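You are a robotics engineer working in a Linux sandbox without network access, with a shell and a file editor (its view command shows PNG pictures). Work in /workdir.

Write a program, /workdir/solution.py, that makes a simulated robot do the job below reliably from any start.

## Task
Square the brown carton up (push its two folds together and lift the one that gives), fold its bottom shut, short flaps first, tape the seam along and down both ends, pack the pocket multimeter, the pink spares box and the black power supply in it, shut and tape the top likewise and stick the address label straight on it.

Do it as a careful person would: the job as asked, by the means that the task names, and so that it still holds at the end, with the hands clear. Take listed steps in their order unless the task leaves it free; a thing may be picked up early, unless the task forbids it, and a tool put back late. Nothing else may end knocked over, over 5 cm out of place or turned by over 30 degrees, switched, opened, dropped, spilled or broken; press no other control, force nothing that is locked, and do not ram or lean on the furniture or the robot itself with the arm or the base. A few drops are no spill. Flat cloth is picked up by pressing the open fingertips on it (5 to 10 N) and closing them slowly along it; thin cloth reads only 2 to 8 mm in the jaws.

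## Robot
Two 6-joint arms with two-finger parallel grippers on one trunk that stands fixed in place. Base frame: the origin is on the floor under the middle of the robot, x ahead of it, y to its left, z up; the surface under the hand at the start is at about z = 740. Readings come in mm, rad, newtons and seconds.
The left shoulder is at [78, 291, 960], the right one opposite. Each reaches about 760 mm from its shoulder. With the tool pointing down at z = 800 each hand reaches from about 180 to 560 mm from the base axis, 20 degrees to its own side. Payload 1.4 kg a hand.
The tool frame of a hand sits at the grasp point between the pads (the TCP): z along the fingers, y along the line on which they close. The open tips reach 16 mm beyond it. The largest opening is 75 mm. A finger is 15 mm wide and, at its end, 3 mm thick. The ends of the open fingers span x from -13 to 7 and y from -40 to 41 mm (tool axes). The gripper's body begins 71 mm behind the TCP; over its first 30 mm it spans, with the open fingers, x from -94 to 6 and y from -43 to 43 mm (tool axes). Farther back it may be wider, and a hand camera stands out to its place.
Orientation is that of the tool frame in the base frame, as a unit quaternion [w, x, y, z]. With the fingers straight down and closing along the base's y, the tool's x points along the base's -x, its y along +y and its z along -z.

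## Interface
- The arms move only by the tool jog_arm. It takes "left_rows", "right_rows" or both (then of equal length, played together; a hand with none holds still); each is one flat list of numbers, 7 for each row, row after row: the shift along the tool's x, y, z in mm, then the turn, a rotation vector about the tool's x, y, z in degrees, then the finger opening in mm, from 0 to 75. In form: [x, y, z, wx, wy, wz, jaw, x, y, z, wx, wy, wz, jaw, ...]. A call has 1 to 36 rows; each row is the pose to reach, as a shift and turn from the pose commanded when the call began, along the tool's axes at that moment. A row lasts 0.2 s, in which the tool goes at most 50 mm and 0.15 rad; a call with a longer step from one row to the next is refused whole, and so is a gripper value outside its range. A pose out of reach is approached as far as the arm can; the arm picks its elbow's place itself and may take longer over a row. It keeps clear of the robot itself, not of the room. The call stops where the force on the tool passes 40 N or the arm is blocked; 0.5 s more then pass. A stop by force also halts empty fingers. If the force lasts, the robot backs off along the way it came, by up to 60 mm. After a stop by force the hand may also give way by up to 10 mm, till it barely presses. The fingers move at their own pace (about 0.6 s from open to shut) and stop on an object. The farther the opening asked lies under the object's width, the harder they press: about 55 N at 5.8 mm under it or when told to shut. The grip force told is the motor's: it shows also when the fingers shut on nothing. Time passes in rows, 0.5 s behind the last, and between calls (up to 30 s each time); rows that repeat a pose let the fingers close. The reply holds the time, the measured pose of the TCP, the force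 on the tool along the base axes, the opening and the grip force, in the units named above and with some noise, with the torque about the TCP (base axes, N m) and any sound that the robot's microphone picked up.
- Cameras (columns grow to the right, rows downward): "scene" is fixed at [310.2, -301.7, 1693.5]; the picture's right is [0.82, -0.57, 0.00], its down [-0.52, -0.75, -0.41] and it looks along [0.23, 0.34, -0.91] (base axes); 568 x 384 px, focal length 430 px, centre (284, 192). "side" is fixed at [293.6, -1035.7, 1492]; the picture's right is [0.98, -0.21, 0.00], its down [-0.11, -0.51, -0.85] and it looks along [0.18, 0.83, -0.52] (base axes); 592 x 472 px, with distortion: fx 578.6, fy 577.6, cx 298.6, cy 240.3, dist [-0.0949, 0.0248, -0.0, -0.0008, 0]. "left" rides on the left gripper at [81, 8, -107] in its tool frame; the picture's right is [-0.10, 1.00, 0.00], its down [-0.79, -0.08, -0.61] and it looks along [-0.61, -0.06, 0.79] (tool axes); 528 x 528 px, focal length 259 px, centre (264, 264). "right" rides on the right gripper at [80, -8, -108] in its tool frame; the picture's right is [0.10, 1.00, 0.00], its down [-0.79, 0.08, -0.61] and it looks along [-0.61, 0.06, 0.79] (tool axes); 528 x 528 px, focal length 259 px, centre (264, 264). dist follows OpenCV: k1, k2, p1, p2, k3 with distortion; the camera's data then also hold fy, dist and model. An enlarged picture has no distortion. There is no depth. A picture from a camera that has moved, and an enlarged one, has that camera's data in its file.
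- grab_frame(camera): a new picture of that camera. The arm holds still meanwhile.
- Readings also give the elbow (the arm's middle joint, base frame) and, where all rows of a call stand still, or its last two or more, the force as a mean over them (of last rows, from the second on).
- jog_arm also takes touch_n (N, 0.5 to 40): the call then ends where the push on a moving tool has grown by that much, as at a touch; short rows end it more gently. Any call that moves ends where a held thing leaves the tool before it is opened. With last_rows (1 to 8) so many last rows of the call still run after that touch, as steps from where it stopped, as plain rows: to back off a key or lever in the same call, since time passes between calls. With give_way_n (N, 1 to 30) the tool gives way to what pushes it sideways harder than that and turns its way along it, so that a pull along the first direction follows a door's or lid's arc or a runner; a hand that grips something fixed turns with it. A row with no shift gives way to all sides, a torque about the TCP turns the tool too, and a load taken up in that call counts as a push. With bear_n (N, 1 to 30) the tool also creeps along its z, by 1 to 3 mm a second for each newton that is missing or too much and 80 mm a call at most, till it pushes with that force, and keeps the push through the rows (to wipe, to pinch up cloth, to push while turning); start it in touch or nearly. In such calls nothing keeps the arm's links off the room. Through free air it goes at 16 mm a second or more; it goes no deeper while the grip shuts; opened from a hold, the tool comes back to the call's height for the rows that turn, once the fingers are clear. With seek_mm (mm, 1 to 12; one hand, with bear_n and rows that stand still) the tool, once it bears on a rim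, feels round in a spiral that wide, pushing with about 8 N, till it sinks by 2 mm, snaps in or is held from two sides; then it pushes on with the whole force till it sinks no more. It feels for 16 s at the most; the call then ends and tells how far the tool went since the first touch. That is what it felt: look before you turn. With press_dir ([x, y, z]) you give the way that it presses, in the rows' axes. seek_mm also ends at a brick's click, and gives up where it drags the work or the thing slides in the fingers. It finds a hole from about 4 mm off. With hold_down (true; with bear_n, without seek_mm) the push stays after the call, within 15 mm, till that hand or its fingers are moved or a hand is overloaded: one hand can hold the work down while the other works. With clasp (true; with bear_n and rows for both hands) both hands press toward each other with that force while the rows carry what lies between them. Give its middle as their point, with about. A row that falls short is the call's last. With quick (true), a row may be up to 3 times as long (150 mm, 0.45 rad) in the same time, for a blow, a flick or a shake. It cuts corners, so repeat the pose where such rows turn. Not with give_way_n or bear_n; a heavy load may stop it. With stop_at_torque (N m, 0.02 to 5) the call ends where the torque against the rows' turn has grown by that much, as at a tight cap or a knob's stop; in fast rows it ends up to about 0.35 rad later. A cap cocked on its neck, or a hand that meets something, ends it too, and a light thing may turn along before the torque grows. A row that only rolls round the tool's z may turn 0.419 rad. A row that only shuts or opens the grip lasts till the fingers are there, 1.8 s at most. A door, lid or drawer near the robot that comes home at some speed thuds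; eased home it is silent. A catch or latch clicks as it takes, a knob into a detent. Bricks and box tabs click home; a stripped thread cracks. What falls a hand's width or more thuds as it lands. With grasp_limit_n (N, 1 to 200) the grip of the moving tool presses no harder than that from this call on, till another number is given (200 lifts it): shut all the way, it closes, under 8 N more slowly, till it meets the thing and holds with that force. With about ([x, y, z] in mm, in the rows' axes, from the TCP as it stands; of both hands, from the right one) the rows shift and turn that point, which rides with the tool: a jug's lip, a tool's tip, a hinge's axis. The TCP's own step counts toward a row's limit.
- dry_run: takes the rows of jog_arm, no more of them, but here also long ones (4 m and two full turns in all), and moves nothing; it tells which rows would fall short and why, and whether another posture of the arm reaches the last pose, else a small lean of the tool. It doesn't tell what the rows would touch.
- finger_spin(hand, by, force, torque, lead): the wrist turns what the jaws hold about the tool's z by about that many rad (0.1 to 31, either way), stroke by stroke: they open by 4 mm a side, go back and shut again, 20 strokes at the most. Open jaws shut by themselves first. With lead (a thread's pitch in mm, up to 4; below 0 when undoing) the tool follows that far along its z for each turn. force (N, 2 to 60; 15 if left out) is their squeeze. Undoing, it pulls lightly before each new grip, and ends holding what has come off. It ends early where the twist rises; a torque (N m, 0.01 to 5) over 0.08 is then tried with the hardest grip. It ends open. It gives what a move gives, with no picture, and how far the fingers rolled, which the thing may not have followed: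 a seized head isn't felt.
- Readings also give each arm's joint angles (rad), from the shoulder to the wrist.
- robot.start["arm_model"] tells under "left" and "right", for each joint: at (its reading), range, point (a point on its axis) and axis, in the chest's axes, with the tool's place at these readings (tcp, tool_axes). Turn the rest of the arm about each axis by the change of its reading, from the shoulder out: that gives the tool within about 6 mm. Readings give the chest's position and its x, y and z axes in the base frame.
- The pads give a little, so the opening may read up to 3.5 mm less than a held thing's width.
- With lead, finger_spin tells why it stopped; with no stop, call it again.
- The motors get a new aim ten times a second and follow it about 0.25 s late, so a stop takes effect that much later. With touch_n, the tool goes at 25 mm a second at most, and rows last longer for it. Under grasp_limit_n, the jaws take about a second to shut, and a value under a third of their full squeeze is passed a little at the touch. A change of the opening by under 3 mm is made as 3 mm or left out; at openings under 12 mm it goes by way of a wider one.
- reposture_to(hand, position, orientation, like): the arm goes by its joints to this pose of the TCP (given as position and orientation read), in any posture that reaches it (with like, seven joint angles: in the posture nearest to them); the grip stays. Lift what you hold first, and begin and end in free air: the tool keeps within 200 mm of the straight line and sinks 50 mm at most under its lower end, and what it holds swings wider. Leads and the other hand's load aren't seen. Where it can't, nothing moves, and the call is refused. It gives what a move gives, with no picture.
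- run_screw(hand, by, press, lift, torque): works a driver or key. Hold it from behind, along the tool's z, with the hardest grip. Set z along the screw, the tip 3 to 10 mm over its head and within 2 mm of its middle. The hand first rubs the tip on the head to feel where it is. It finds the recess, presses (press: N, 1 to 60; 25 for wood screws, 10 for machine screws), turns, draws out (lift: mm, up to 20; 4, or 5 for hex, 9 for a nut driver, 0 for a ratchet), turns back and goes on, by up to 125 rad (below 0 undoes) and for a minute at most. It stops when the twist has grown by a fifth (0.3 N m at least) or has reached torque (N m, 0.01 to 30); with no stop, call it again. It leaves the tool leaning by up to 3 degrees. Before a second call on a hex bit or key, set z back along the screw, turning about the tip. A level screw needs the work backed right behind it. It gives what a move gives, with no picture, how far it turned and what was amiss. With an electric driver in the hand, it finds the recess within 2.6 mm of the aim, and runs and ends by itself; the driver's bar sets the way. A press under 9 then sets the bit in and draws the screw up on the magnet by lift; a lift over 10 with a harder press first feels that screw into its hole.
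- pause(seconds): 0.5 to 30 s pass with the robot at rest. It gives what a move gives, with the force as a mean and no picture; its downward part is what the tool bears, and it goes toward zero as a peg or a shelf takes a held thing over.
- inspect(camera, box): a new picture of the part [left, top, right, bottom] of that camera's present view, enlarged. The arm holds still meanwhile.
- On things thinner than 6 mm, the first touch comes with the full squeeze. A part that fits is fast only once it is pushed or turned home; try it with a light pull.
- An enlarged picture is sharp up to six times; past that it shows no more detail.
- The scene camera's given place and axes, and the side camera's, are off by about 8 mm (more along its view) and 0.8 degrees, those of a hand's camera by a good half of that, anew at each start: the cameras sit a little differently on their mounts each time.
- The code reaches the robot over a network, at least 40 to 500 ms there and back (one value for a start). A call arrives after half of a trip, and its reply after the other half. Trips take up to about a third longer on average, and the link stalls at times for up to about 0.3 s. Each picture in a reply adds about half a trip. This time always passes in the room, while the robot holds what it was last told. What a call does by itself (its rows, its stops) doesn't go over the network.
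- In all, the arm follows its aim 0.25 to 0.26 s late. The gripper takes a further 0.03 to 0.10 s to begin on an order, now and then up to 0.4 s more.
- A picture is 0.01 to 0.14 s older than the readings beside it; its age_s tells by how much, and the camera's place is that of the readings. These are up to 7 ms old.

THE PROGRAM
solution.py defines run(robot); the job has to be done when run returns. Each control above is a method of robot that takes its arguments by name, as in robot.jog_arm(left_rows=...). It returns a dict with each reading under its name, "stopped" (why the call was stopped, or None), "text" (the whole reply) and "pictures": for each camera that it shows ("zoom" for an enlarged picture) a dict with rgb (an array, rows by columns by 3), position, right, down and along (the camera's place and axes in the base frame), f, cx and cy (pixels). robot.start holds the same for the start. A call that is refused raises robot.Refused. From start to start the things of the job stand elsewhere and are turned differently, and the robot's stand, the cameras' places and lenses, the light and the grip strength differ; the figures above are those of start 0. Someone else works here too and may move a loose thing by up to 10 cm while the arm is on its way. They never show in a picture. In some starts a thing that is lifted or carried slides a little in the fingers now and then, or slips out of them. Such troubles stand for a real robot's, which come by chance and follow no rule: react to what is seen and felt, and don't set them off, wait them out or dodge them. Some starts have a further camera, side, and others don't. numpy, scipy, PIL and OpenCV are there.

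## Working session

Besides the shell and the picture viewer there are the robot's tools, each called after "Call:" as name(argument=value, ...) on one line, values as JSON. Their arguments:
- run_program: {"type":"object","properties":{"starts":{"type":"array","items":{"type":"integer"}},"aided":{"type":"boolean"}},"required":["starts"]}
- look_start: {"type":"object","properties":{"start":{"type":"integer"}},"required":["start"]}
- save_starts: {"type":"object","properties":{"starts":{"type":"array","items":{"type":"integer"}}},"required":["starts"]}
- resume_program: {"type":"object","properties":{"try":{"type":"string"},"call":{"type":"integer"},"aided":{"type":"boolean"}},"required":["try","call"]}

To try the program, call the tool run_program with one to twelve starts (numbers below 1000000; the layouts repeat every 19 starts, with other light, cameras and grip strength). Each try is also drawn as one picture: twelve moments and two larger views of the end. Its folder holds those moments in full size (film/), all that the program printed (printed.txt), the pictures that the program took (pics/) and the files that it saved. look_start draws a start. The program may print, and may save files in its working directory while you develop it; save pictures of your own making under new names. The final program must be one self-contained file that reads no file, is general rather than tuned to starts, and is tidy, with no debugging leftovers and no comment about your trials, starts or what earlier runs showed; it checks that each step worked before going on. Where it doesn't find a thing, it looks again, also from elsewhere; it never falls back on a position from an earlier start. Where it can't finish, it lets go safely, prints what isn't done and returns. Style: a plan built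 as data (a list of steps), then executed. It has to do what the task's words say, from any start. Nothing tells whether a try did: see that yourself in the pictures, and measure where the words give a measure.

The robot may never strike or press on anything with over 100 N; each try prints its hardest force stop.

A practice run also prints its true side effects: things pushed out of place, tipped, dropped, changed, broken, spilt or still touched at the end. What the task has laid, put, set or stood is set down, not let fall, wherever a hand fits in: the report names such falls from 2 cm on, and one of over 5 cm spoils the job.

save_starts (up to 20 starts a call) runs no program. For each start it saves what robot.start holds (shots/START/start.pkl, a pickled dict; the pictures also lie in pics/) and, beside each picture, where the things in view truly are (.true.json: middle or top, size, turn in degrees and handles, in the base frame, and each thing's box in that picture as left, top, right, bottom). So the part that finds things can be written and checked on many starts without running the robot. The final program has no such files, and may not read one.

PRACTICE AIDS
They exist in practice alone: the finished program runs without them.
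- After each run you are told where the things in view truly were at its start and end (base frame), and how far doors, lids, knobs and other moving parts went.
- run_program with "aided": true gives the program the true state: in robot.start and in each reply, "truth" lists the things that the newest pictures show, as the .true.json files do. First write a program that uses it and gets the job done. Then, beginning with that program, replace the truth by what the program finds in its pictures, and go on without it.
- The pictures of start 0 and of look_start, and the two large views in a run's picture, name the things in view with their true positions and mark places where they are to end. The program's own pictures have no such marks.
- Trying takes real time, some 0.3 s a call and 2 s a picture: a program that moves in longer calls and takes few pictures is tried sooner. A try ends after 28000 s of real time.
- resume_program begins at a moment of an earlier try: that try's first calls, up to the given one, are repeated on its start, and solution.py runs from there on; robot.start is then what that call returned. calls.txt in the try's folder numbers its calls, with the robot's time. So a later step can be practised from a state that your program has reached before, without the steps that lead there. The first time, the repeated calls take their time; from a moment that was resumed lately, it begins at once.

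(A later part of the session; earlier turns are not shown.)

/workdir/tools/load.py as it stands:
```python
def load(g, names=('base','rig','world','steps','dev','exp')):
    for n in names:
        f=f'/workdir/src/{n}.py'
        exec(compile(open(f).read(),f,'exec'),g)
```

View /workdir/v/a.png

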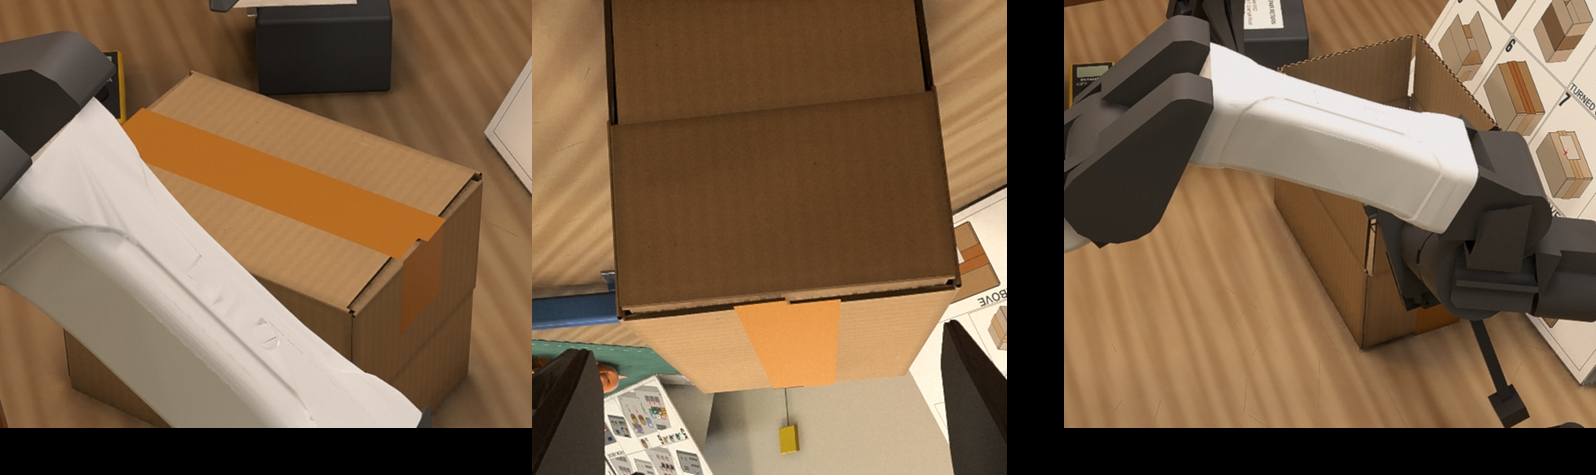

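```bash
cd /workdir; ls; wc -l src/*.py tools/*; cat solution.py; cat src/base.py src/rig.py
```

```text
pics
runs
shots
solution.py
src
start0
tools
v
    106 src/base.py
     40 src/cam.py
     92 src/dev.py
     21 src/exp.py
    287 src/rig.py
    225 src/steps.py
    119 src/world.py
      0 tools/__pycache__
     11 tools/cal1.py
     36 tools/fake.py
     13 tools/gun1.py
     25 tools/gun2.py
     27 tools/kin1.py
     32 tools/kin2.py
     23 tools/kin3.py
     21 tools/kin4.py
      4 tools/load.py
     12 tools/mont.py
     31 tools/off.py
      4 tools/show.sh
   1129 total
import sys; sys.path.insert(0,'/workdir/tools')
from load import load; load(globals())
def run(robot):
    rig,S=begin(robot,'019','square'); job=Job(rig); rig.left.bias=np.zeros(6); rig.right.bias=np.zeros(6)
    job.know(lying(level((403,-128,TABLE),-92),ON_FLAPS)); u=job.box.u
    rig.go({'left':rig.left.goal+(-u*15+UP*50),'right':rig.right.goal+u*20}); park(job,'right')
    stand_up(job,level((420,-150,TABLE),-50)); fold_short_flaps(job,152); note('short'); fold_long_flaps(job); note('long')
    if FAKE: TR['blue tape gun']=dict(centre=[470,-500,769],yaw=35)
    take_gun(job); job.see_carton(); hold_flaps(job); note('held'); job.mark('held')
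    tape(job); job.mark('taped'); put_gun_down(job); note('gun'); job.mark('gun')
    snap(rig,'taped','side',job.box.at(0,0,-30),170)
    g=rig.left.ease(pointing(job.box.at(-260,0,60),job.box.u,45),0); rig.travel('left',g,75); snap(rig,'taped','left',job.box.at(-113,0,-20),110)
    lay_down(job,level((350,-200,TABLE),-75)); job.mark('laid'); snap(rig,'laid','side',job.box.at(0,0,-30),250)
import functools
import itertools
import math
import numpy as np
import cv2
from scipy.optimize import least_squares
from scipy.spatial.distance import cdist
from scipy.spatial.transform import Rotation

TABLE = 740.0
UP = np.array([0.0, 0.0, 1.0])
SIDES = ("left", "right")


def vec(*a):
    return np.array(a, float)


def norm(v):
    return math.sqrt(np.dot(v, v))


def unit(v):
    return np.asarray(v, float) / norm(v)


def cross(a, b):
    return vec(a[1] * b[2] - a[2] * b[1], a[2] * b[0] - a[0] * b[2], a[0] * b[1] - a[1] * b[0])


def cos(deg):
    return math.cos(math.radians(deg))


def sin(deg):
    return math.sin(math.radians(deg))


def rot(axis, deg):
    return Rotation.from_rotvec(unit(axis) * math.radians(deg)).as_matrix()


def rotvec(R):
    return Rotation.from_matrix(R).as_rotvec()


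def from_rotvec(w):
    return Rotation.from_rotvec(w).as_matrix()


def from_quat(q):
    return Rotation.from_quat([q[1], q[2], q[3], q[0]]).as_matrix()


def to_quat(R):
    x, y, z, w = Rotation.from_matrix(R).as_quat()
    return [float(w), float(x), float(y), float(z)]


def frame(z, x=None, y=None):
    """Tool axes with the fingers along z and its x (or y) as near as can be to the given one."""
    z = unit(z)
    if x is None:
        x = cross(y, z)
    x = unit(np.asarray(x, float) - z * np.dot(x, z))
    return np.column_stack([x, cross(z, x), z])


def heading(deg):
    a = math.radians(deg)
    return vec(math.cos(a), math.sin(a), 0)


def bearing(v):
    return math.degrees(math.atan2(v[1], v[0]))


def wrap(deg, period=360.0):
    return (deg + period / 2) % period - period / 2


UPPER, FORE, FORE_BEND, WRIST, HAND, CRANK = 264.0, 252.2, 0.2402, 73.7, 166.6, 43.5
LIMITS = np.array([[-2.58, 3.01], [-1.535, 2.059], [0.035, 3.054], [-1.535, 1.535], [0.035, 3.106], [-2.059, 2.059]])


def joints_for(side, p, R):
    """Joint angles (elbow up) for a tool pose, and their least distance from a limit (below 0: out of reach)."""
    s = 1.0 if side == "left" else -1.0
    w = p - R[:, 2] * HAND - R[:, 0] * CRANK - vec(60, 300 * s, 960)
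    phi = math.atan2(w[1], w[0])
    r, n = vec(math.cos(phi), math.sin(phi), 0), vec(-math.sin(phi), math.cos(phi), 0)
    z = R[:, 2]
    pitch = math.atan2(z @ r, z[2]) % (2 * math.pi)
    link = r * math.sin(pitch) + UP * math.cos(pitch)
    yaw = math.asin(max(-1.0, min(1.0, z @ n)))
    a, b = w @ r - 20 - WRIST * math.sin(pitch), w[2] - WRIST * math.cos(pitch)
    d = math.hypot(a, b)
    c = (d * d - UPPER ** 2 - FORE ** 2) / (2 * UPPER * FORE)
    bend = math.acos(max(-1.0, min(1.0, c)))
    j2 = math.atan2(a, b) - math.atan2(FORE * math.sin(bend), UPPER + FORE * math.cos(bend))
    j3 = bend + FORE_BEND
    x0 = cross(n, link)
    roll = math.atan2(cross(x0, R[:, 0]) @ z, x0 @ R[:, 0])
    q = vec(-s * phi, j2, j3, pitch - j2 - j3, math.pi / 2 + s * yaw, -s * roll)
    room = min(np.min(q - LIMITS[:, 0]), np.min(LIMITS[:, 1] - q), (UPPER + FORE - d) / 60.0)
    return q, room
class Trouble(Exception):
    """A step did not work out."""


class Pose:
    def __init__(self, p, R=np.eye(3)):
        self.p, self.R = np.array(p, float), np.array(R, float)

    def __matmul__(self, other):
        if isinstance(other, Pose):
            return Pose(self.p + self.R @ other.p, self.R @ other.R)
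        return np.asarray(other, float) @ self.R.T + self.p

    def __add__(self, shift):
        return Pose(self.p + shift, self.R)

    def __sub__(self, shift):
        return Pose(self.p - shift, self.R)

    def inv(self):
        return Pose(-self.R.T @ self.p, self.R.T)

    def toward(self, other, t):
        return Pose(self.p + (other.p - self.p) * t, self.R @ from_rotvec(rotvec(self.R.T @ other.R) * t))

    def turned(self, axis, deg, about=None):
        about = self.p if about is None else about
        Q = rot(axis, deg)
        return Pose(about + Q @ (self.p - about), Q @ self.R)

    def gap(self, other):
        """Distance (mm) and angle (degrees) to another pose."""
        return norm(other.p - self.p), math.degrees(norm(rotvec(self.R.T @ other.R)))


TIP = Pose((3, 0, 16))
SPRINGS = vec(330, 280, 250, 11.5, 14, 10)
SWEEP = vec(500, 500, 400, 260, 200, 120)


def pose_for(side, q):
    """The pose of the TCP at these joint angles."""
    s = 1.0 if side == "left" else -1.0
    r, n = heading(math.degrees(-s * q[0])), heading(math.degrees(-s * q[0]) + 90)
    fore, pitch, yaw = q[1] + q[2] - FORE_BEND, q[1] + q[2] + q[3], s * (q[4] - math.pi / 2)
    link = r * math.sin(pitch) + UP * math.cos(pitch)
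    w = (vec(60, 300 * s, 960) + r * (20 + UPPER * math.sin(q[1]) + FORE * math.sin(fore))
         + UP * (UPPER * math.cos(q[1]) + FORE * math.cos(fore)) + link * WRIST)
    z = link * math.cos(yaw) + n * math.sin(yaw)
    x0 = cross(n, link)
    x = x0 * math.cos(q[5]) - s * cross(z, x0) * math.sin(q[5])
    return Pose(w + z * HAND + x * CRANK, np.column_stack([x, cross(z, x), z]))


def joints(side, pose, tool=TIP):
    tcp = pose @ tool.inv()
    return joints_for(side, tcp.p, tcp.R)[0]


def reach(side, pose, tool=TIP):
    tcp = pose @ tool.inv()
    return joints_for(side, tcp.p, tcp.R)[1]


def jacobian(side, q, tool=TIP):
    """Shift (m) and turn (rad) of the working point for a radian of each joint."""
    at, columns = pose_for(side, q) @ tool, []
    for k in range(6):
        near = pose_for(side, q + np.eye(6)[k] * 1e-4) @ tool
        D = near.R @ at.R.T
        columns.append(vec(*(near.p - at.p) / 1000, D[2, 1], D[0, 2], D[1, 0]) / 1e-4)
    return np.column_stack(columns)


def by_joints(side, a, b, tool=TIP, n=8):
    """Poses from a to b along a straight line in the joints."""
    qa, qb = joints(side, a, tool), joints(side, b, tool)
    return [pose_for(side, qa + (qb - qa) * k / n) @ tool for k in range(1, n)] + [b]


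class Hand:
    """One arm: its working point (tool), where that is to be (goal) and what it is to exert there (push)."""

    def __init__(self, side, rig):
        self.side, self.rig = side, rig
        self.tool, self.load, self.carried = TIP, None, None
        self.aim = self.tcp
        self.goal, self.push, self.bias = self.pose, np.zeros(3), np.zeros(6)
        self.jaw = float(np.clip(self.width, 0, 75))

    @property
    def tcp(self):
        return Pose(self.rig.now[self.side + "_position"], from_quat(self.rig.now[self.side + "_orientation"]))

    @property
    def pose(self):
        return self.tcp @ self.tool

    @property
    def width(self):
        return self.rig.now[self.side + "_grip_width"]

    @property
    def force(self):
        return np.array(self.rig.now[self.side + "_force"])

    @property
    def miss(self):
        return self.pose.p - self.goal.p

    def use(self, tool, load=None):
        """Work with another point of the hand; load is the weight (N) it carries and its place from that point."""
        self.goal = self.goal @ self.tool.inv() @ tool
        self.tool, self.load, self.bias = tool, load, np.zeros(6)

    def reach(self, pose):
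        return reach(self.side, pose, self.tool)

    def balls(self, pose=None, jaw=None):
        return arm_balls(self.side, (pose or self.goal) @ self.tool.inv(), self.jaw if jaw is None else jaw, self.carried)

    def room(self, pose, jaw=None, but=(), alone=False):
        """How far the arm would be from the things around it and, unless alone, from the other arm."""
        balls = self.balls(pose, jaw)
        room = clearance(balls, [b for name, boxes in self.rig.world.items() if name not in but for b in boxes])
        other = self.rig.right if self is self.rig.left else self.rig.left
        return room if alone else min(room, apart(balls, other.balls()) - 10)

    def ease(self, pose, jaw=None, axes=np.eye(3), near=None, **things):
        """Turn a pose about its working point no more than it takes to be in reach and clear of things."""
        boxes = [b for group in {**self.rig.world, **things}.values() for b in group]
        turned = lambda w: Pose(pose.p, pose.R @ from_rotvec(w @ axes))

        def lacks(w):
            balls = self.balls(turned(w), jaw)
            need = np.minimum(0.16 * np.linalg.norm(balls[:, :3] - pose.p, axis=1) - 4, 15) + balls[:, 3]
            room = np.min([b.distance(balls[:, :3]) for b in boxes], axis=0)
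            return np.concatenate([w * 8, [100 * max(0.0, 0.17 - self.reach(turned(w)))], np.maximum(need - room, 0)])

        first = np.zeros(len(axes)) if near is None else axes @ rotvec(pose.R.T @ near.R)
        return turned(least_squares(lacks, first, x_scale=0.1, max_nfev=25, ftol=1e-3).x)

    def command(self, goal, push):
        """The TCP pose to ask for, so that the springy joints leave the working point at goal."""
        wrench = vec(*push, 0, 0, 0)
        if self.load:
            lift = UP * self.load[0]
            wrench = wrench + vec(*lift, *cross(goal.R @ self.load[1] / 1000, lift))
        if not wrench.any() and not self.bias.any():
            return goal @ self.tool.inv()
        q = joints(self.side, goal, self.tool)
        return pose_for(self.side, q + self.bias + jacobian(self.side, q, self.tool).T @ wrench / SPRINGS)

    def felt(self):
        """The force and torque that the joints' springs exert at the working point, less the load."""
        q = joints(self.side, self.pose, self.tool)
        twist = SPRINGS * (joints(self.side, self.aim @ self.tool, self.tool) - q)
        wrench = np.linalg.solve(jacobian(self.side, q, self.tool).T, twist)
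        if self.load:
            lift = UP * self.load[0]
            wrench -= vec(*lift, *cross(self.pose.R @ self.load[1] / 1000, lift))
        return wrench

    def trim(self, *held, gain=0.9):
        """Correct for what the hand missed its goal by, except along the directions in which something holds it."""
        for n in held:
            self.goal = self.goal + n * (n @ self.miss)
        q = joints(self.side, self.goal, self.tool)
        J = jacobian(self.side, q, self.tool)
        slip = vec(*-self.miss / 1000, *rotvec(self.goal.R @ self.pose.R.T))
        free = np.eye(6) - sum(np.outer(vec(*n, 0, 0, 0), vec(*n, 0, 0, 0)) for n in held)
        give = free @ (J / SPRINGS) @ J.T @ free
        self.bias = self.bias + gain * J.T @ np.linalg.solve(give + np.eye(6) * 1e-5, free @ slip) / SPRINGS


class Rig:
    """The robot, moved by poses in the base frame."""

    def __init__(self, robot):
        self.robot, self.now = robot, robot.start
        self.left, self.right = Hand("left", self), Hand("right", self)
        self.hands = {"left": self.left, "right": self.right}
        self.world = {"table": [TABLE_TOP], "stand": [STAND]}

    def go(self, *keys, speed=200.0, turn=40.0, rest=2, **options):
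        """Move through keys ({side: pose, side_push: force, side_jaw: opening}); returns why it stopped, or None."""
        hands = [h for s, h in self.hands.items() if any(k.startswith(s) for key in keys for k in key)]
        rows = {h.side: [] for h in hands}
        last = {h.side: h.aim for h in hands}
        for key in keys:
            ends = {h.side: (key.get(h.side, h.goal), key.get(h.side + "_push", h.push)) for h in hands}
            gaps = [h.goal.gap(ends[h.side][0]) for h in hands]
            parts = max([1] + [math.ceil(max(d / 120, a / 25)) for d, a in gaps])
            for k in range(1, parts + 1):
                aims = {h.side: h.command(h.goal.toward(ends[h.side][0], k / parts),
                                          h.push + (ends[h.side][1] - h.push) * k / parts) for h in hands}
                step, swing = min(48.0, key.get("speed", speed) * 0.2), min(8.2, key.get("turn", turn) * 0.2)
                n = max([key.get("rows", 1)] + [math.ceil(max(d / step, a / swing) - 1e-6)
                                                for d, a in (last[s].gap(aims[s]) for s in aims)])
                for h in hands:
                    jaw = key.get(h.side + "_jaw", h.jaw)
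                    rows[h.side] += [(last[h.side].toward(aims[h.side], (i + 1) / n), jaw) for i in range(n)]
                last = aims
            for h in hands:
                h.goal, h.push = ends[h.side]
                h.jaw = key.get(h.side + "_jaw", h.jaw)
        return self.play({s: r + r[-1:] * rest for s, r in rows.items()}, **options)

    def play(self, rows, **options):
        for first in range(0, max(len(r) for r in rows.values()), 36):
            args = {}
            for s, r in rows.items():
                back, flat = self.hands[s].aim.inv(), []
                for pose, jaw in r[first:first + 36]:
                    step = back @ pose
                    flat += [*step.p, *np.degrees(rotvec(step.R)), np.clip(jaw, 0, 75)]
                args[s + "_rows"] = [round(float(x), 4) for x in flat]
            self.now = self.robot.jog_arm(**args, **options)
            why = self.now["stopped"] or ("out of reach" if "out of reach" in self.now["text"] else None)
            for s, r in rows.items():
                hand = self.hands[s]
                hand.aim = hand.tcp if why else r[first:first + 36][-1][0]
                if why:
                    hand.goal, hand.push, hand.bias = hand.pose, np.zeros(3), np.zeros(6)
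            if why:
                return why
        return None

    def way(self, side, goal, jaw):
        """Poses that lead the hand to goal through free air: trees grown in the joints from both ends, then straightened."""
        hand, dice = self.hands[side], np.random.default_rng(0)
        jaw = max(jaw, hand.jaw)
        ends = [joints(side, p, hand.tool) for p in (hand.goal, goal)]
        rooms = [hand.room(p, jaw) - 2 for p in (hand.goal, goal)]
        pose = lambda q: pose_for(side, q) @ hand.tool
        length = lambda a, b: np.linalg.norm((a - b) * SWEEP, axis=-1)
        steps = lambda a, b: np.linspace(a, b, 2 + int(length(a, b) / 18))[1:]

        def free(q):
            return hand.room(pose(q), jaw) >= min([22.0] + [r + 0.08 * length(q, e) for r, e in zip(rooms, ends)])

        def grow(tree, to):
            route = min(tree, key=lambda route: length(route[-1], to))
            for q in itertools.takewhile(free, steps(route[-1], to)):
                route = route + [q]
                tree.append(route)
            return route

        trees = [[[q]] for q in ends]
        routes = [grow(trees[0], ends[1]), [ends[1]]]
        for k in itertools.count():
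            if length(routes[0][-1], routes[1][-1]) < 1e-6:
                break
            if k > 1500:
                raise Trouble(f"no free way for the {side} hand")
            q = ends[0] + (ends[1] - ends[0]) * dice.uniform() + dice.normal(0, 0.25 + min(k, 300) / 600, 6)
            routes[k % 2] = grow(trees[k % 2], np.clip(q, LIMITS[:, 0] + 0.25, LIMITS[:, 1] - 0.15))
            routes[1 - k % 2] = grow(trees[1 - k % 2], routes[k % 2][-1])
        route = routes[0] + routes[1][-2::-1]
        for _ in range(40 if k else 0):
            i, j = sorted(dice.integers(0, len(route), 2))
            if j > i + 2 and all(free(q) for q in steps(route[i], route[j])):
                route[i + 1:j + 1] = list(steps(route[i], route[j]))
        return [pose(q) for q in route[2:-1:2]] + [goal]

    def travel(self, side, goal, jaw=None, speed=230.0, **options):
        """Move one hand through free air."""
        hand = self.hands[side]
        jaw = hand.jaw if jaw is None else jaw
        hand.bias = np.zeros(6)
        keys = [{side: p, side + "_push": np.zeros(3), side + "_jaw": jaw} for p in self.way(side, goal, jaw)]
        why = self.go(*keys, speed=speed, **options)
        if why:
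            raise Trouble(f"the {side} hand was stopped on its way: {why}")

    def sync(self, side, goal):
        """Go to a pose in free air by the joints, which also makes the commanded pose known exactly."""
        hand = self.hands[side]
        hand.goal, hand.push, hand.bias = goal, np.zeros(3), np.zeros(6)
        hand.aim = hand.command(goal, hand.push)
        self.now = self.robot.reposture_to(hand=side, position=hand.aim.p.tolist(), orientation=to_quat(hand.aim.R))

    def grip(self, side, opening, **options):
        return self.go({side + "_jaw": opening}, rest=1, **options)

    def pause(self, seconds=0.5):
        self.now = self.robot.pause(seconds=seconds)wc: tools/__pycache__: Is a directory
```

```bash
cd /workdir; cat src/world.py src/steps.py
```

```text
class Box:
    def __init__(self, pose, size):
        self.pose, self.half = pose, np.array(size, float) / 2

    def distance(self, points):
        q = np.abs((points - self.pose.p) @ self.pose.R) - self.half
        return np.linalg.norm(np.maximum(q, 0), axis=-1) + np.minimum(q.max(-1), 0)


def block(pose, x, y, z):
    """A box given by its spans along the axes of a pose."""
    spans = np.array([x, y, z], float)
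    return Box(pose @ Pose(spans.mean(1)), np.abs(spans[:, 1] - spans[:, 0]))


def level(p, yaw):
    return Pose(p, rot(UP, yaw))


def string_of_balls(a, b, radius, step=None, n=None):
    n = n or max(1, math.ceil(norm(np.subtract(b, a)) / (step or radius)))
    return np.column_stack([np.linspace(a, b, n + 1), np.full(n + 1, radius)])


@functools.lru_cache(None)
def hand_balls(side, jaw):
    """The hand as balls (x, y, z, radius) in the TCP's axes."""
    eye = (86, 8 if side == "left" else -8, -114)
    parts = [string_of_balls((-43, 0, -120), (-43, 0, -165), 34), string_of_balls((-10, 0, -135), eye, 8, 16), [(*eye, 19)]]
    for s in (-1, 1):
        for f in np.linspace(0, 1, 8):
            for y in (jaw / 2 + 1.5, jaw / 2 + 1.5 + 20 * f):
                parts.append(string_of_balls((6, s * y, 15 - 86 * f), (-7 - 86 * f, s * y, 15 - 86 * f), 1.5, 16))
        for y in (15, 42):
            parts.append(string_of_balls((-8, s * y, -86), (-80, s * y, -86), 15))
    return np.vstack(parts)


def arm_balls(side, tcp, jaw, carried=None):
    """Hand, wrist and arm as balls in the base frame."""
    balls = hand_balls(side, round(jaw / 5) * 5)
    if carried is not None:
        balls = np.vstack([balls, carried])
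    q = joints_for(side, tcp.p, tcp.R)[0]
    r = heading(math.degrees(q[0]) * (-1 if side == "left" else 1))
    along = lambda pitch: r * math.sin(pitch) + UP * math.cos(pitch)
    elbow = vec(60, 300 if side == "left" else -300, 960) + r * 20 + along(q[1]) * UPPER
    knuckle = tcp @ vec(-CRANK, 0, -HAND)
    wrist = knuckle - along(q[1] + q[2] + q[3]) * WRIST
    return np.vstack([np.column_stack([tcp @ balls[:, :3], balls[:, 3]]),
                      string_of_balls(knuckle, wrist, 46, n=2), string_of_balls(wrist, elbow, 44, n=6)])


def clearance(balls, boxes):
    return min((np.min(b.distance(balls[:, :3]) - balls[:, 3]) for b in boxes), default=500.0)


def apart(balls, others):
    return np.min(cdist(balls[:, :3], others[:, :3]) - balls[:, 3:] - others[:, 3])


TABLE_TOP = block(Pose((0, 0, 0)), (-500, 1500), (-1500, 1500), (0, TABLE))
STAND = block(Pose((0, 0, 0)), (-300, 150), (-450, 450), (0, 885))

LONG, WIDE, HIGH, FLAP, CARD = 220.0, 150.0, 96.0, 76.0, 3.5


class Carton:
    """The opened carton. Its pose lies in the middle of its lower end, x to the right, z to its upper end;
    rim is the height of the upper creases, and folded tells how far the upper flaps are bent in."""
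    PLACES = {"left": (-1, 0), "right": (1, 0), "near": (0, -1), "far": (0, 1)}

    def __init__(self, pose, rim, **folded):
        self.pose, self.rim = pose, rim
        self.folded = {**dict.fromkeys(self.PLACES, 0.0), **folded}
        self.u, self.t = pose.R[:, 0], cross(UP, pose.R[:, 0])

    def bent(self, **folded):
        return Carton(self.pose, self.rim, **{**self.folded, **folded})

    def moved(self, pose):
        return Carton(pose, self.rim, **self.folded)

    def at(self, x=0.0, y=0.0, z=0.0):
        return self.pose @ vec(x, y, self.rim + z)

    def flap(self, name, angle=None):
        """A flap's pose: in the middle of its crease, y outward from its face, z toward its free edge."""
        x, y = self.PLACES[name]
        out, up = self.pose.R @ vec(x, y, 0), self.pose.R[:, 2]
        upright = Pose(self.at(x * LONG / 2, y * WIDE / 2, -CARD * abs(x)), frame(up, y=out))
        return upright.turned(cross(out, up), self.folded[name] if angle is None else angle)

    def boxes(self):
        parts = []
        for name, (x, _) in self.PLACES.items():
            half = (WIDE if x else LONG) / 2
            parts += [block(self.flap(name), (-half + 3, half - 3), (0, CARD), (0, FLAP)),
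                      block(self.flap(name, 0), (-half, half), (0, CARD), (CARD * abs(x) - self.rim, 0))]
        return parts


def lying(place, rim):
    """The carton on its side with the upper end toward the robot; place is on the table under the middle of its walls."""
    return Carton(place @ Pose((0, rim - HIGH / 2, WIDE / 2 + CARD), rot((1, 0, 0), 90)), rim)


ON_FLAPS, ON_BOTTOM = HIGH + FLAP, HIGH + CARD
ROLLER = Pose((105, -61, 0))
HANDLE = vec(-88, -25, -4)
GUN_BALLS = np.vstack([[(28 * cos(a), 28 * sin(a), 0, 27) for a in range(0, 360, 45)],
                       string_of_balls((-175, -25, 0), (-60, -25, 0), 16), string_of_balls((105, -61, -20), (105, -61, 16), 12),
                       string_of_balls((88, -38, -22), (88, -38, 20), 7), string_of_balls((-55, -40, -27), (95, -60, -27), 5, 15)])


def gun_boxes(gun):
    """The tape gun's axes: from the middle of the roll, x to its nose, z along the roll's axis, away from its plate."""
    return [block(gun, (-55, 55), (-55, 55), (-30, 26)), block(gun, (-186, -55), (-37, -13), (-30, 16)),
            block(gun, (50, 118), (-74, -25), (-30, 26))]
def pointing(p, toward, lean):
    """Fingers that lean from straight down toward a level direction, with the camera behind them."""
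    return Pose(p, frame(toward * sin(lean) - UP * cos(lean), x=-toward * cos(lean) - UP * sin(lean)))


def shoulder(side):
    return vec(60, 300 if side == "left" else -300, 960)


def outward(side, p):
    return unit((p - shoulder(side)) * vec(1, 1, 0))


def upright_as_can_be(side, p, rise=100):
    poses = [pointing(p, outward(side, p), lean) for lean in range(0, 70, 5)]
    return next((g for g in poses if min(reach(side, g), reach(side, g + UP * rise)) > 0.35), poses[-1])


def slack(key):
    """The same key without any push."""
    return {k: v * 0 if k.endswith("_push") else v for k, v in key.items()}


def park(job, *sides):
    for side in sides:
        place = vec(300, 380 if side == "left" else -480, 1010)
        job.rig.travel(side, upright_as_can_be(side, place, 0) @ TIP.inv() @ job.rig.hands[side].tool)


def stand_up(job, place):
    """Pinch the upper long flap of the lying carton and swing the carton onto its lower end."""
    rig, hand, box = job.rig, job.left, job.box
    pinch = Pose((-20, CARD / 2, 56), frame((sin(45), 0, -cos(45)), x=(-cos(45), 0, -sin(45))))
    hand.use(Pose((0, 0, 0)))
    flat = box.flap("far") @ pinch
    entries = [(tilt, flat.turned(-box.u, tilt)) for tilt in (15, 20, 25, 30, 35)]
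    tilt, entry = next((e for e in entries if hand.room(e[1] @ Pose((0, 0, -70)), 45) > 15 and hand.reach(e[1]) > 0.3), entries[-1])
    rig.travel("left", entry @ Pose((0, 0, -70)), 45)
    rig.go({"left": entry}, speed=80)
    rig.go({"left": flat.turned(-box.u, tilt, box.pose @ vec(0, -WIDE / 2, 0)), "left_jaw": 0}, speed=50, rest=5, grasp_limit_n=20)
    note("pinch", hand.width)
    start, end = box.flap("far"), Carton(place, box.rim).flap("far")
    middle = start.toward(end, 0.53)
    middle.p[2] = TABLE + math.hypot(box.rim, WIDE) + 14
    del rig.world["carton"]
    rig.go({"left": middle @ pinch}, {"left": end.turned(end.R[:, 0], 15) @ pinch + UP * 45}, {"left": end @ pinch + UP * 15}, speed=80, turn=25)
    rig.go({"left": end @ pinch - UP * 2}, speed=30)
    note("down", hand.width)
    rig.go({"left": end @ pinch}, {"left_jaw": 30, "rows": 3}, {"left": end @ pinch @ Pose((0, 0, -80))}, speed=80)
    hand.use(TIP)
    job.know(Carton(place, box.rim))


def flap_keys(job, flaps, angles, force, lean, shift, radius):
    """Keys by which each hand's closed fingertips follow a flap from outside through these angles."""
    keys = []
    for angle, gap in [(0, 40), (0, 12)] + [(a, 3) for a in angles]:
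        key = {}
        for side, name in flaps.items():
            box = job.seen[side]
            inward, face = box.u * (1 if side == "left" else -1), box.flap(name, angle)
            want = pointing(face @ vec(0, CARD + gap, radius) - inward * shift, inward, min(lean, 168 - angle))
            key[side] = job.rig.hands[side].ease(want, 0, near=keys[-1][side] if keys else None,
                                                 carton=box.bent(**dict.fromkeys(flaps.values(), angle)).boxes())
            key[side + "_push"] = -face.R[:, 1] * force * min(1, angle / 35)
        keys.append(key)
    return keys


def fold_short_flaps(job, deepest):
    """Both at once, and far past flat, so that they spring back to about flat."""
    rig = job.rig
    job.see_carton(*SIDES)
    keys = flap_keys(job, {"left": "left", "right": "right"}, (10, 25, 45, 65, 85, 105, 120, 135, deepest), 3.8, 33, 0, 56)
    for side in SIDES:
        rig.travel(side, keys[0][side], 0)
    rig.go(*keys[1:], speed=70)
    note("deep")
    rig.pause(12)
    rig.go(*[slack(k) for k in keys[-2:4:-1]], speed=100)
    job.know(job.box.bent(left=90, right=90))


def fold_long_flaps(job):
    rig = job.rig
    job.see_carton(*SIDES)
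    keys = flap_keys(job, {"left": "far", "right": "near"}, (10, 25, 45, 65, 80, 92), 7.0, 48, 20, 58)
    for side in SIDES:
        rig.travel(side, keys[0][side], 0)
    rig.go(*keys[1:], speed=60)
    note("flat")
    rig.pause(10)
    rig.go(*[slack(k) for k in keys[-2:3:-1]], {s: keys[4][s] + UP * 25 for s in SIDES}, speed=80)
    job.know(job.box.bent(near=52, far=52))


def hold_flaps(job):
    """Press both long flaps flat with the left hand's open fingers, near the left end."""
    rig, box = job.rig, job.seen["left"]

    def key(angle, gap, force):
        _, y, z = box.pose.inv() @ (box.flap("far", angle) @ vec(0, CARD + gap, 56))
        return {"left": pointing(box.pose @ vec(-70, 0, z), box.u, 45), "left_jaw": 2 * y - 3, "left_push": -UP * force}

    first = key(44, 8, 0)
    rig.travel("left", first["left"] + UP * 25, first["left_jaw"])
    rig.go(first, key(52, 2, 0), key(64, 2, 6), key(80, 2, 12), key(90, 2, 15), speed=40)
    job.know(job.box.bent(near=90, far=90))


def handle_grip(camera_ahead=True):
    """The TCP in the gun's axes."""
    return Pose(HANDLE, frame((sin(10), 0, -cos(10)), x=(1 if camera_ahead else -1, 0, 0)))


def take_gun(job):
    rig, hand = job.rig, job.right
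    job.see_gun()
    hand.use(Pose((0, 0, 0)))
    grip = job.gun @ handle_grip()
    rig.travel("right", grip @ Pose((0, 0, -70)), 60)
    rig.go({"right": grip}, speed=80)
    rig.grip("right", 0, grasp_limit_n=200)
    note("gun", hand.width)
    del rig.world["gun"]
    hand.carried = np.column_stack([handle_grip().inv() @ GUN_BALLS[:, :3], GUN_BALLS[:, 3]])
    hand.use(handle_grip().inv() @ ROLLER, (4.0, vec(-105, 50, -5)))
    rig.go({"right": hand.goal + UP * 60}, speed=80)


def put_gun_down(job):
    rig, hand = job.rig, job.right
    rest = job.gun @ ROLLER
    rig.travel("right", rest + UP * 60)
    rig.go({"right": rest + UP * 12}, {"right": rest, "speed": 30}, speed=80)
    hand.use(Pose((0, 0, 0)))
    hand.carried = None
    rig.go({"right": hand.goal}, {"right_jaw": 50, "rows": 4}, {"right": hand.goal @ Pose((0, 0, -70))}, speed=80)
    hand.use(TIP)
    rig.world["gun"] = gun_boxes(job.gun)


def roller_at(box, x, y, z, tilt):
    """The roller's pose over the seam; at tilt 0 the gun's nose points down, at more toward the carton's left."""
    nose = -UP * cos(tilt) - box.u * sin(tilt)
    return Pose(box.at(x, y, z), frame(-box.t, x=nose))


def tape(job):
    """One strip: up the right end, along the seam and down the left end."""
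    rig, gun, box = job.rig, job.right, job.seen["right"]
    u, wall, top = box.u, LONG / 2 + CARD + 12, CARD + 12
    off = job.roller_offset()

    def key(x, z, tilt, push=(0, 0)):
        return {"right": roller_at(box, x, 0, z, tilt) - off, "right_push": u * push[0] + UP * push[1]}

    def run(*keys, speed=40):
        nonlocal off
        rig.go(*keys, speed=speed)
        off = off + box.t * 0.7 * (box.t @ (gun.pose.p + off - box.at()))
        note("tape", box.pose.inv() @ gun.pose.p - UP * box.rim)

    rig.travel("right", key(wall + 30, -52, 12)["right"])
    run(key(wall + 8, -52, 12))
    run(key(wall - 4, -52, 12), key(wall - 4, -52, 12, (-5, 0)))
    run(key(wall - 4, -20, 12, (-5, 0)))
    run(key(wall - 4, 0, 12, (-4, 0)), key(wall - 4, top + 8, 12, (-2.5, 0)))
    run(key(98, top + 8, 8), key(98, top, 5, (0, -8)))
    run(key(55, top, -5, (0, -9)))
    run(key(15, top, -10, (0, -9)))
    hold_aside(job)
    run(key(-45, top, -28, (0, -9)))
    run(key(-105, top, -46, (0, -9)))
    run(key(-wall - 8, top, -50, (0, -6)), key(-wall - 20, top, -52, (0, -1)), key(-wall - 12, -8, -54))
    run(key(-wall + 2, -10, -54), key(-wall + 2, -10, -54, (5, 0)))
    run(key(-wall + 2, -52, -54, (5, 0)))
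    run(key(-wall - 15, -54, -50), key(-wall - 30, -56, -30))
    run(key(-wall - 80, -56, -20))
    rig.go({"right": gun.goal + UP * 110}, speed=120)
    rig.go({"left": job.left.goal + UP * 10, "left_push": UP * 0}, {"left": job.left.goal @ Pose((0, 0, -60))}, speed=80)


def hold_aside(job):
    """Take the left hand off the seam and let it steady the carton from the far side."""
    rig, box = job.rig, job.seen["left"]
    fingers = unit(box.u * 0.58 - box.t - UP)
    hold = Pose(box.at(-75, 55, CARD), rot(fingers, -45) @ frame(fingers, x=-box.u))
    rig.go({"left": job.left.goal + UP * 8, "left_push": UP * 0}, {"left": job.left.goal + UP * 35 - box.u * 15}, speed=60)
    rig.travel("left", hold + UP * 35, 0)
    rig.go({"left": hold - UP * 3}, {"left_push": -UP * 11}, speed=50)


def clasp_keys(job, stages):
    """Keys for the closed fingertips of both hands at the carton's end walls; a stage is (carton by side, gap, force)."""
    keys = []
    for boxes, gap, force in stages:
        key = {}
        for side, s in zip(SIDES, (1, -1)):
            box = boxes[side]
            want = pointing(box.pose @ vec(-s * (LONG / 2 + CARD + 2), -45, 114), box.u * s, 68)
            want = job.rig.hands[side].ease(want, 0, near=keys[-1][side] if keys else None, carton=box.boxes())
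            key[side], key[side + "_push"] = want - (want.R[:, 2] if gap > 0 else box.u * s) * (gap - 2), box.u * s * force
        keys.append(key)
    return keys


def lay_down(job, place):
    """Clasp the carton by its ends, carry it to place and roll it away over its far edge onto its side."""
    rig, box = job.rig, job.box
    job.see_carton(*SIDES)
    edge = place @ vec(0, WIDE / 2 + CARD, 0)
    rolled = lambda angle, rise: dict.fromkeys(SIDES, box.moved(place.turned(-place.R[:, 0], angle, edge) + UP * rise))
    keys = clasp_keys(job, [(job.seen, 30, 0), (job.seen, -4, 0), (job.seen, -4, 7), (rolled(0, 2), -4, 7)]
                      + [(rolled(a, 1), -4, 7) for a in range(15, 91, 15)]
                      + [(rolled(90, -3), -4, 7), (rolled(90, -3), 0, 0), (rolled(90, 0), 35, 0)])
    for side in SIDES:
        rig.travel(side, keys[0][side], 0)
    rig.go(*keys[1:3], speed=40)
    note("clasp")
    del rig.world["carton"]
    for part in (keys[3:4], keys[4:6], keys[6:8], keys[8:10], keys[10:]):
        rig.go(*part, speed=60, turn=20)
        note("roll")
    job.know(lying(level(edge + place.R[:, 1] * (ON_FLAPS - HIGH / 2), bearing(place.R[:, 0])), ON_BOTTOM))
```

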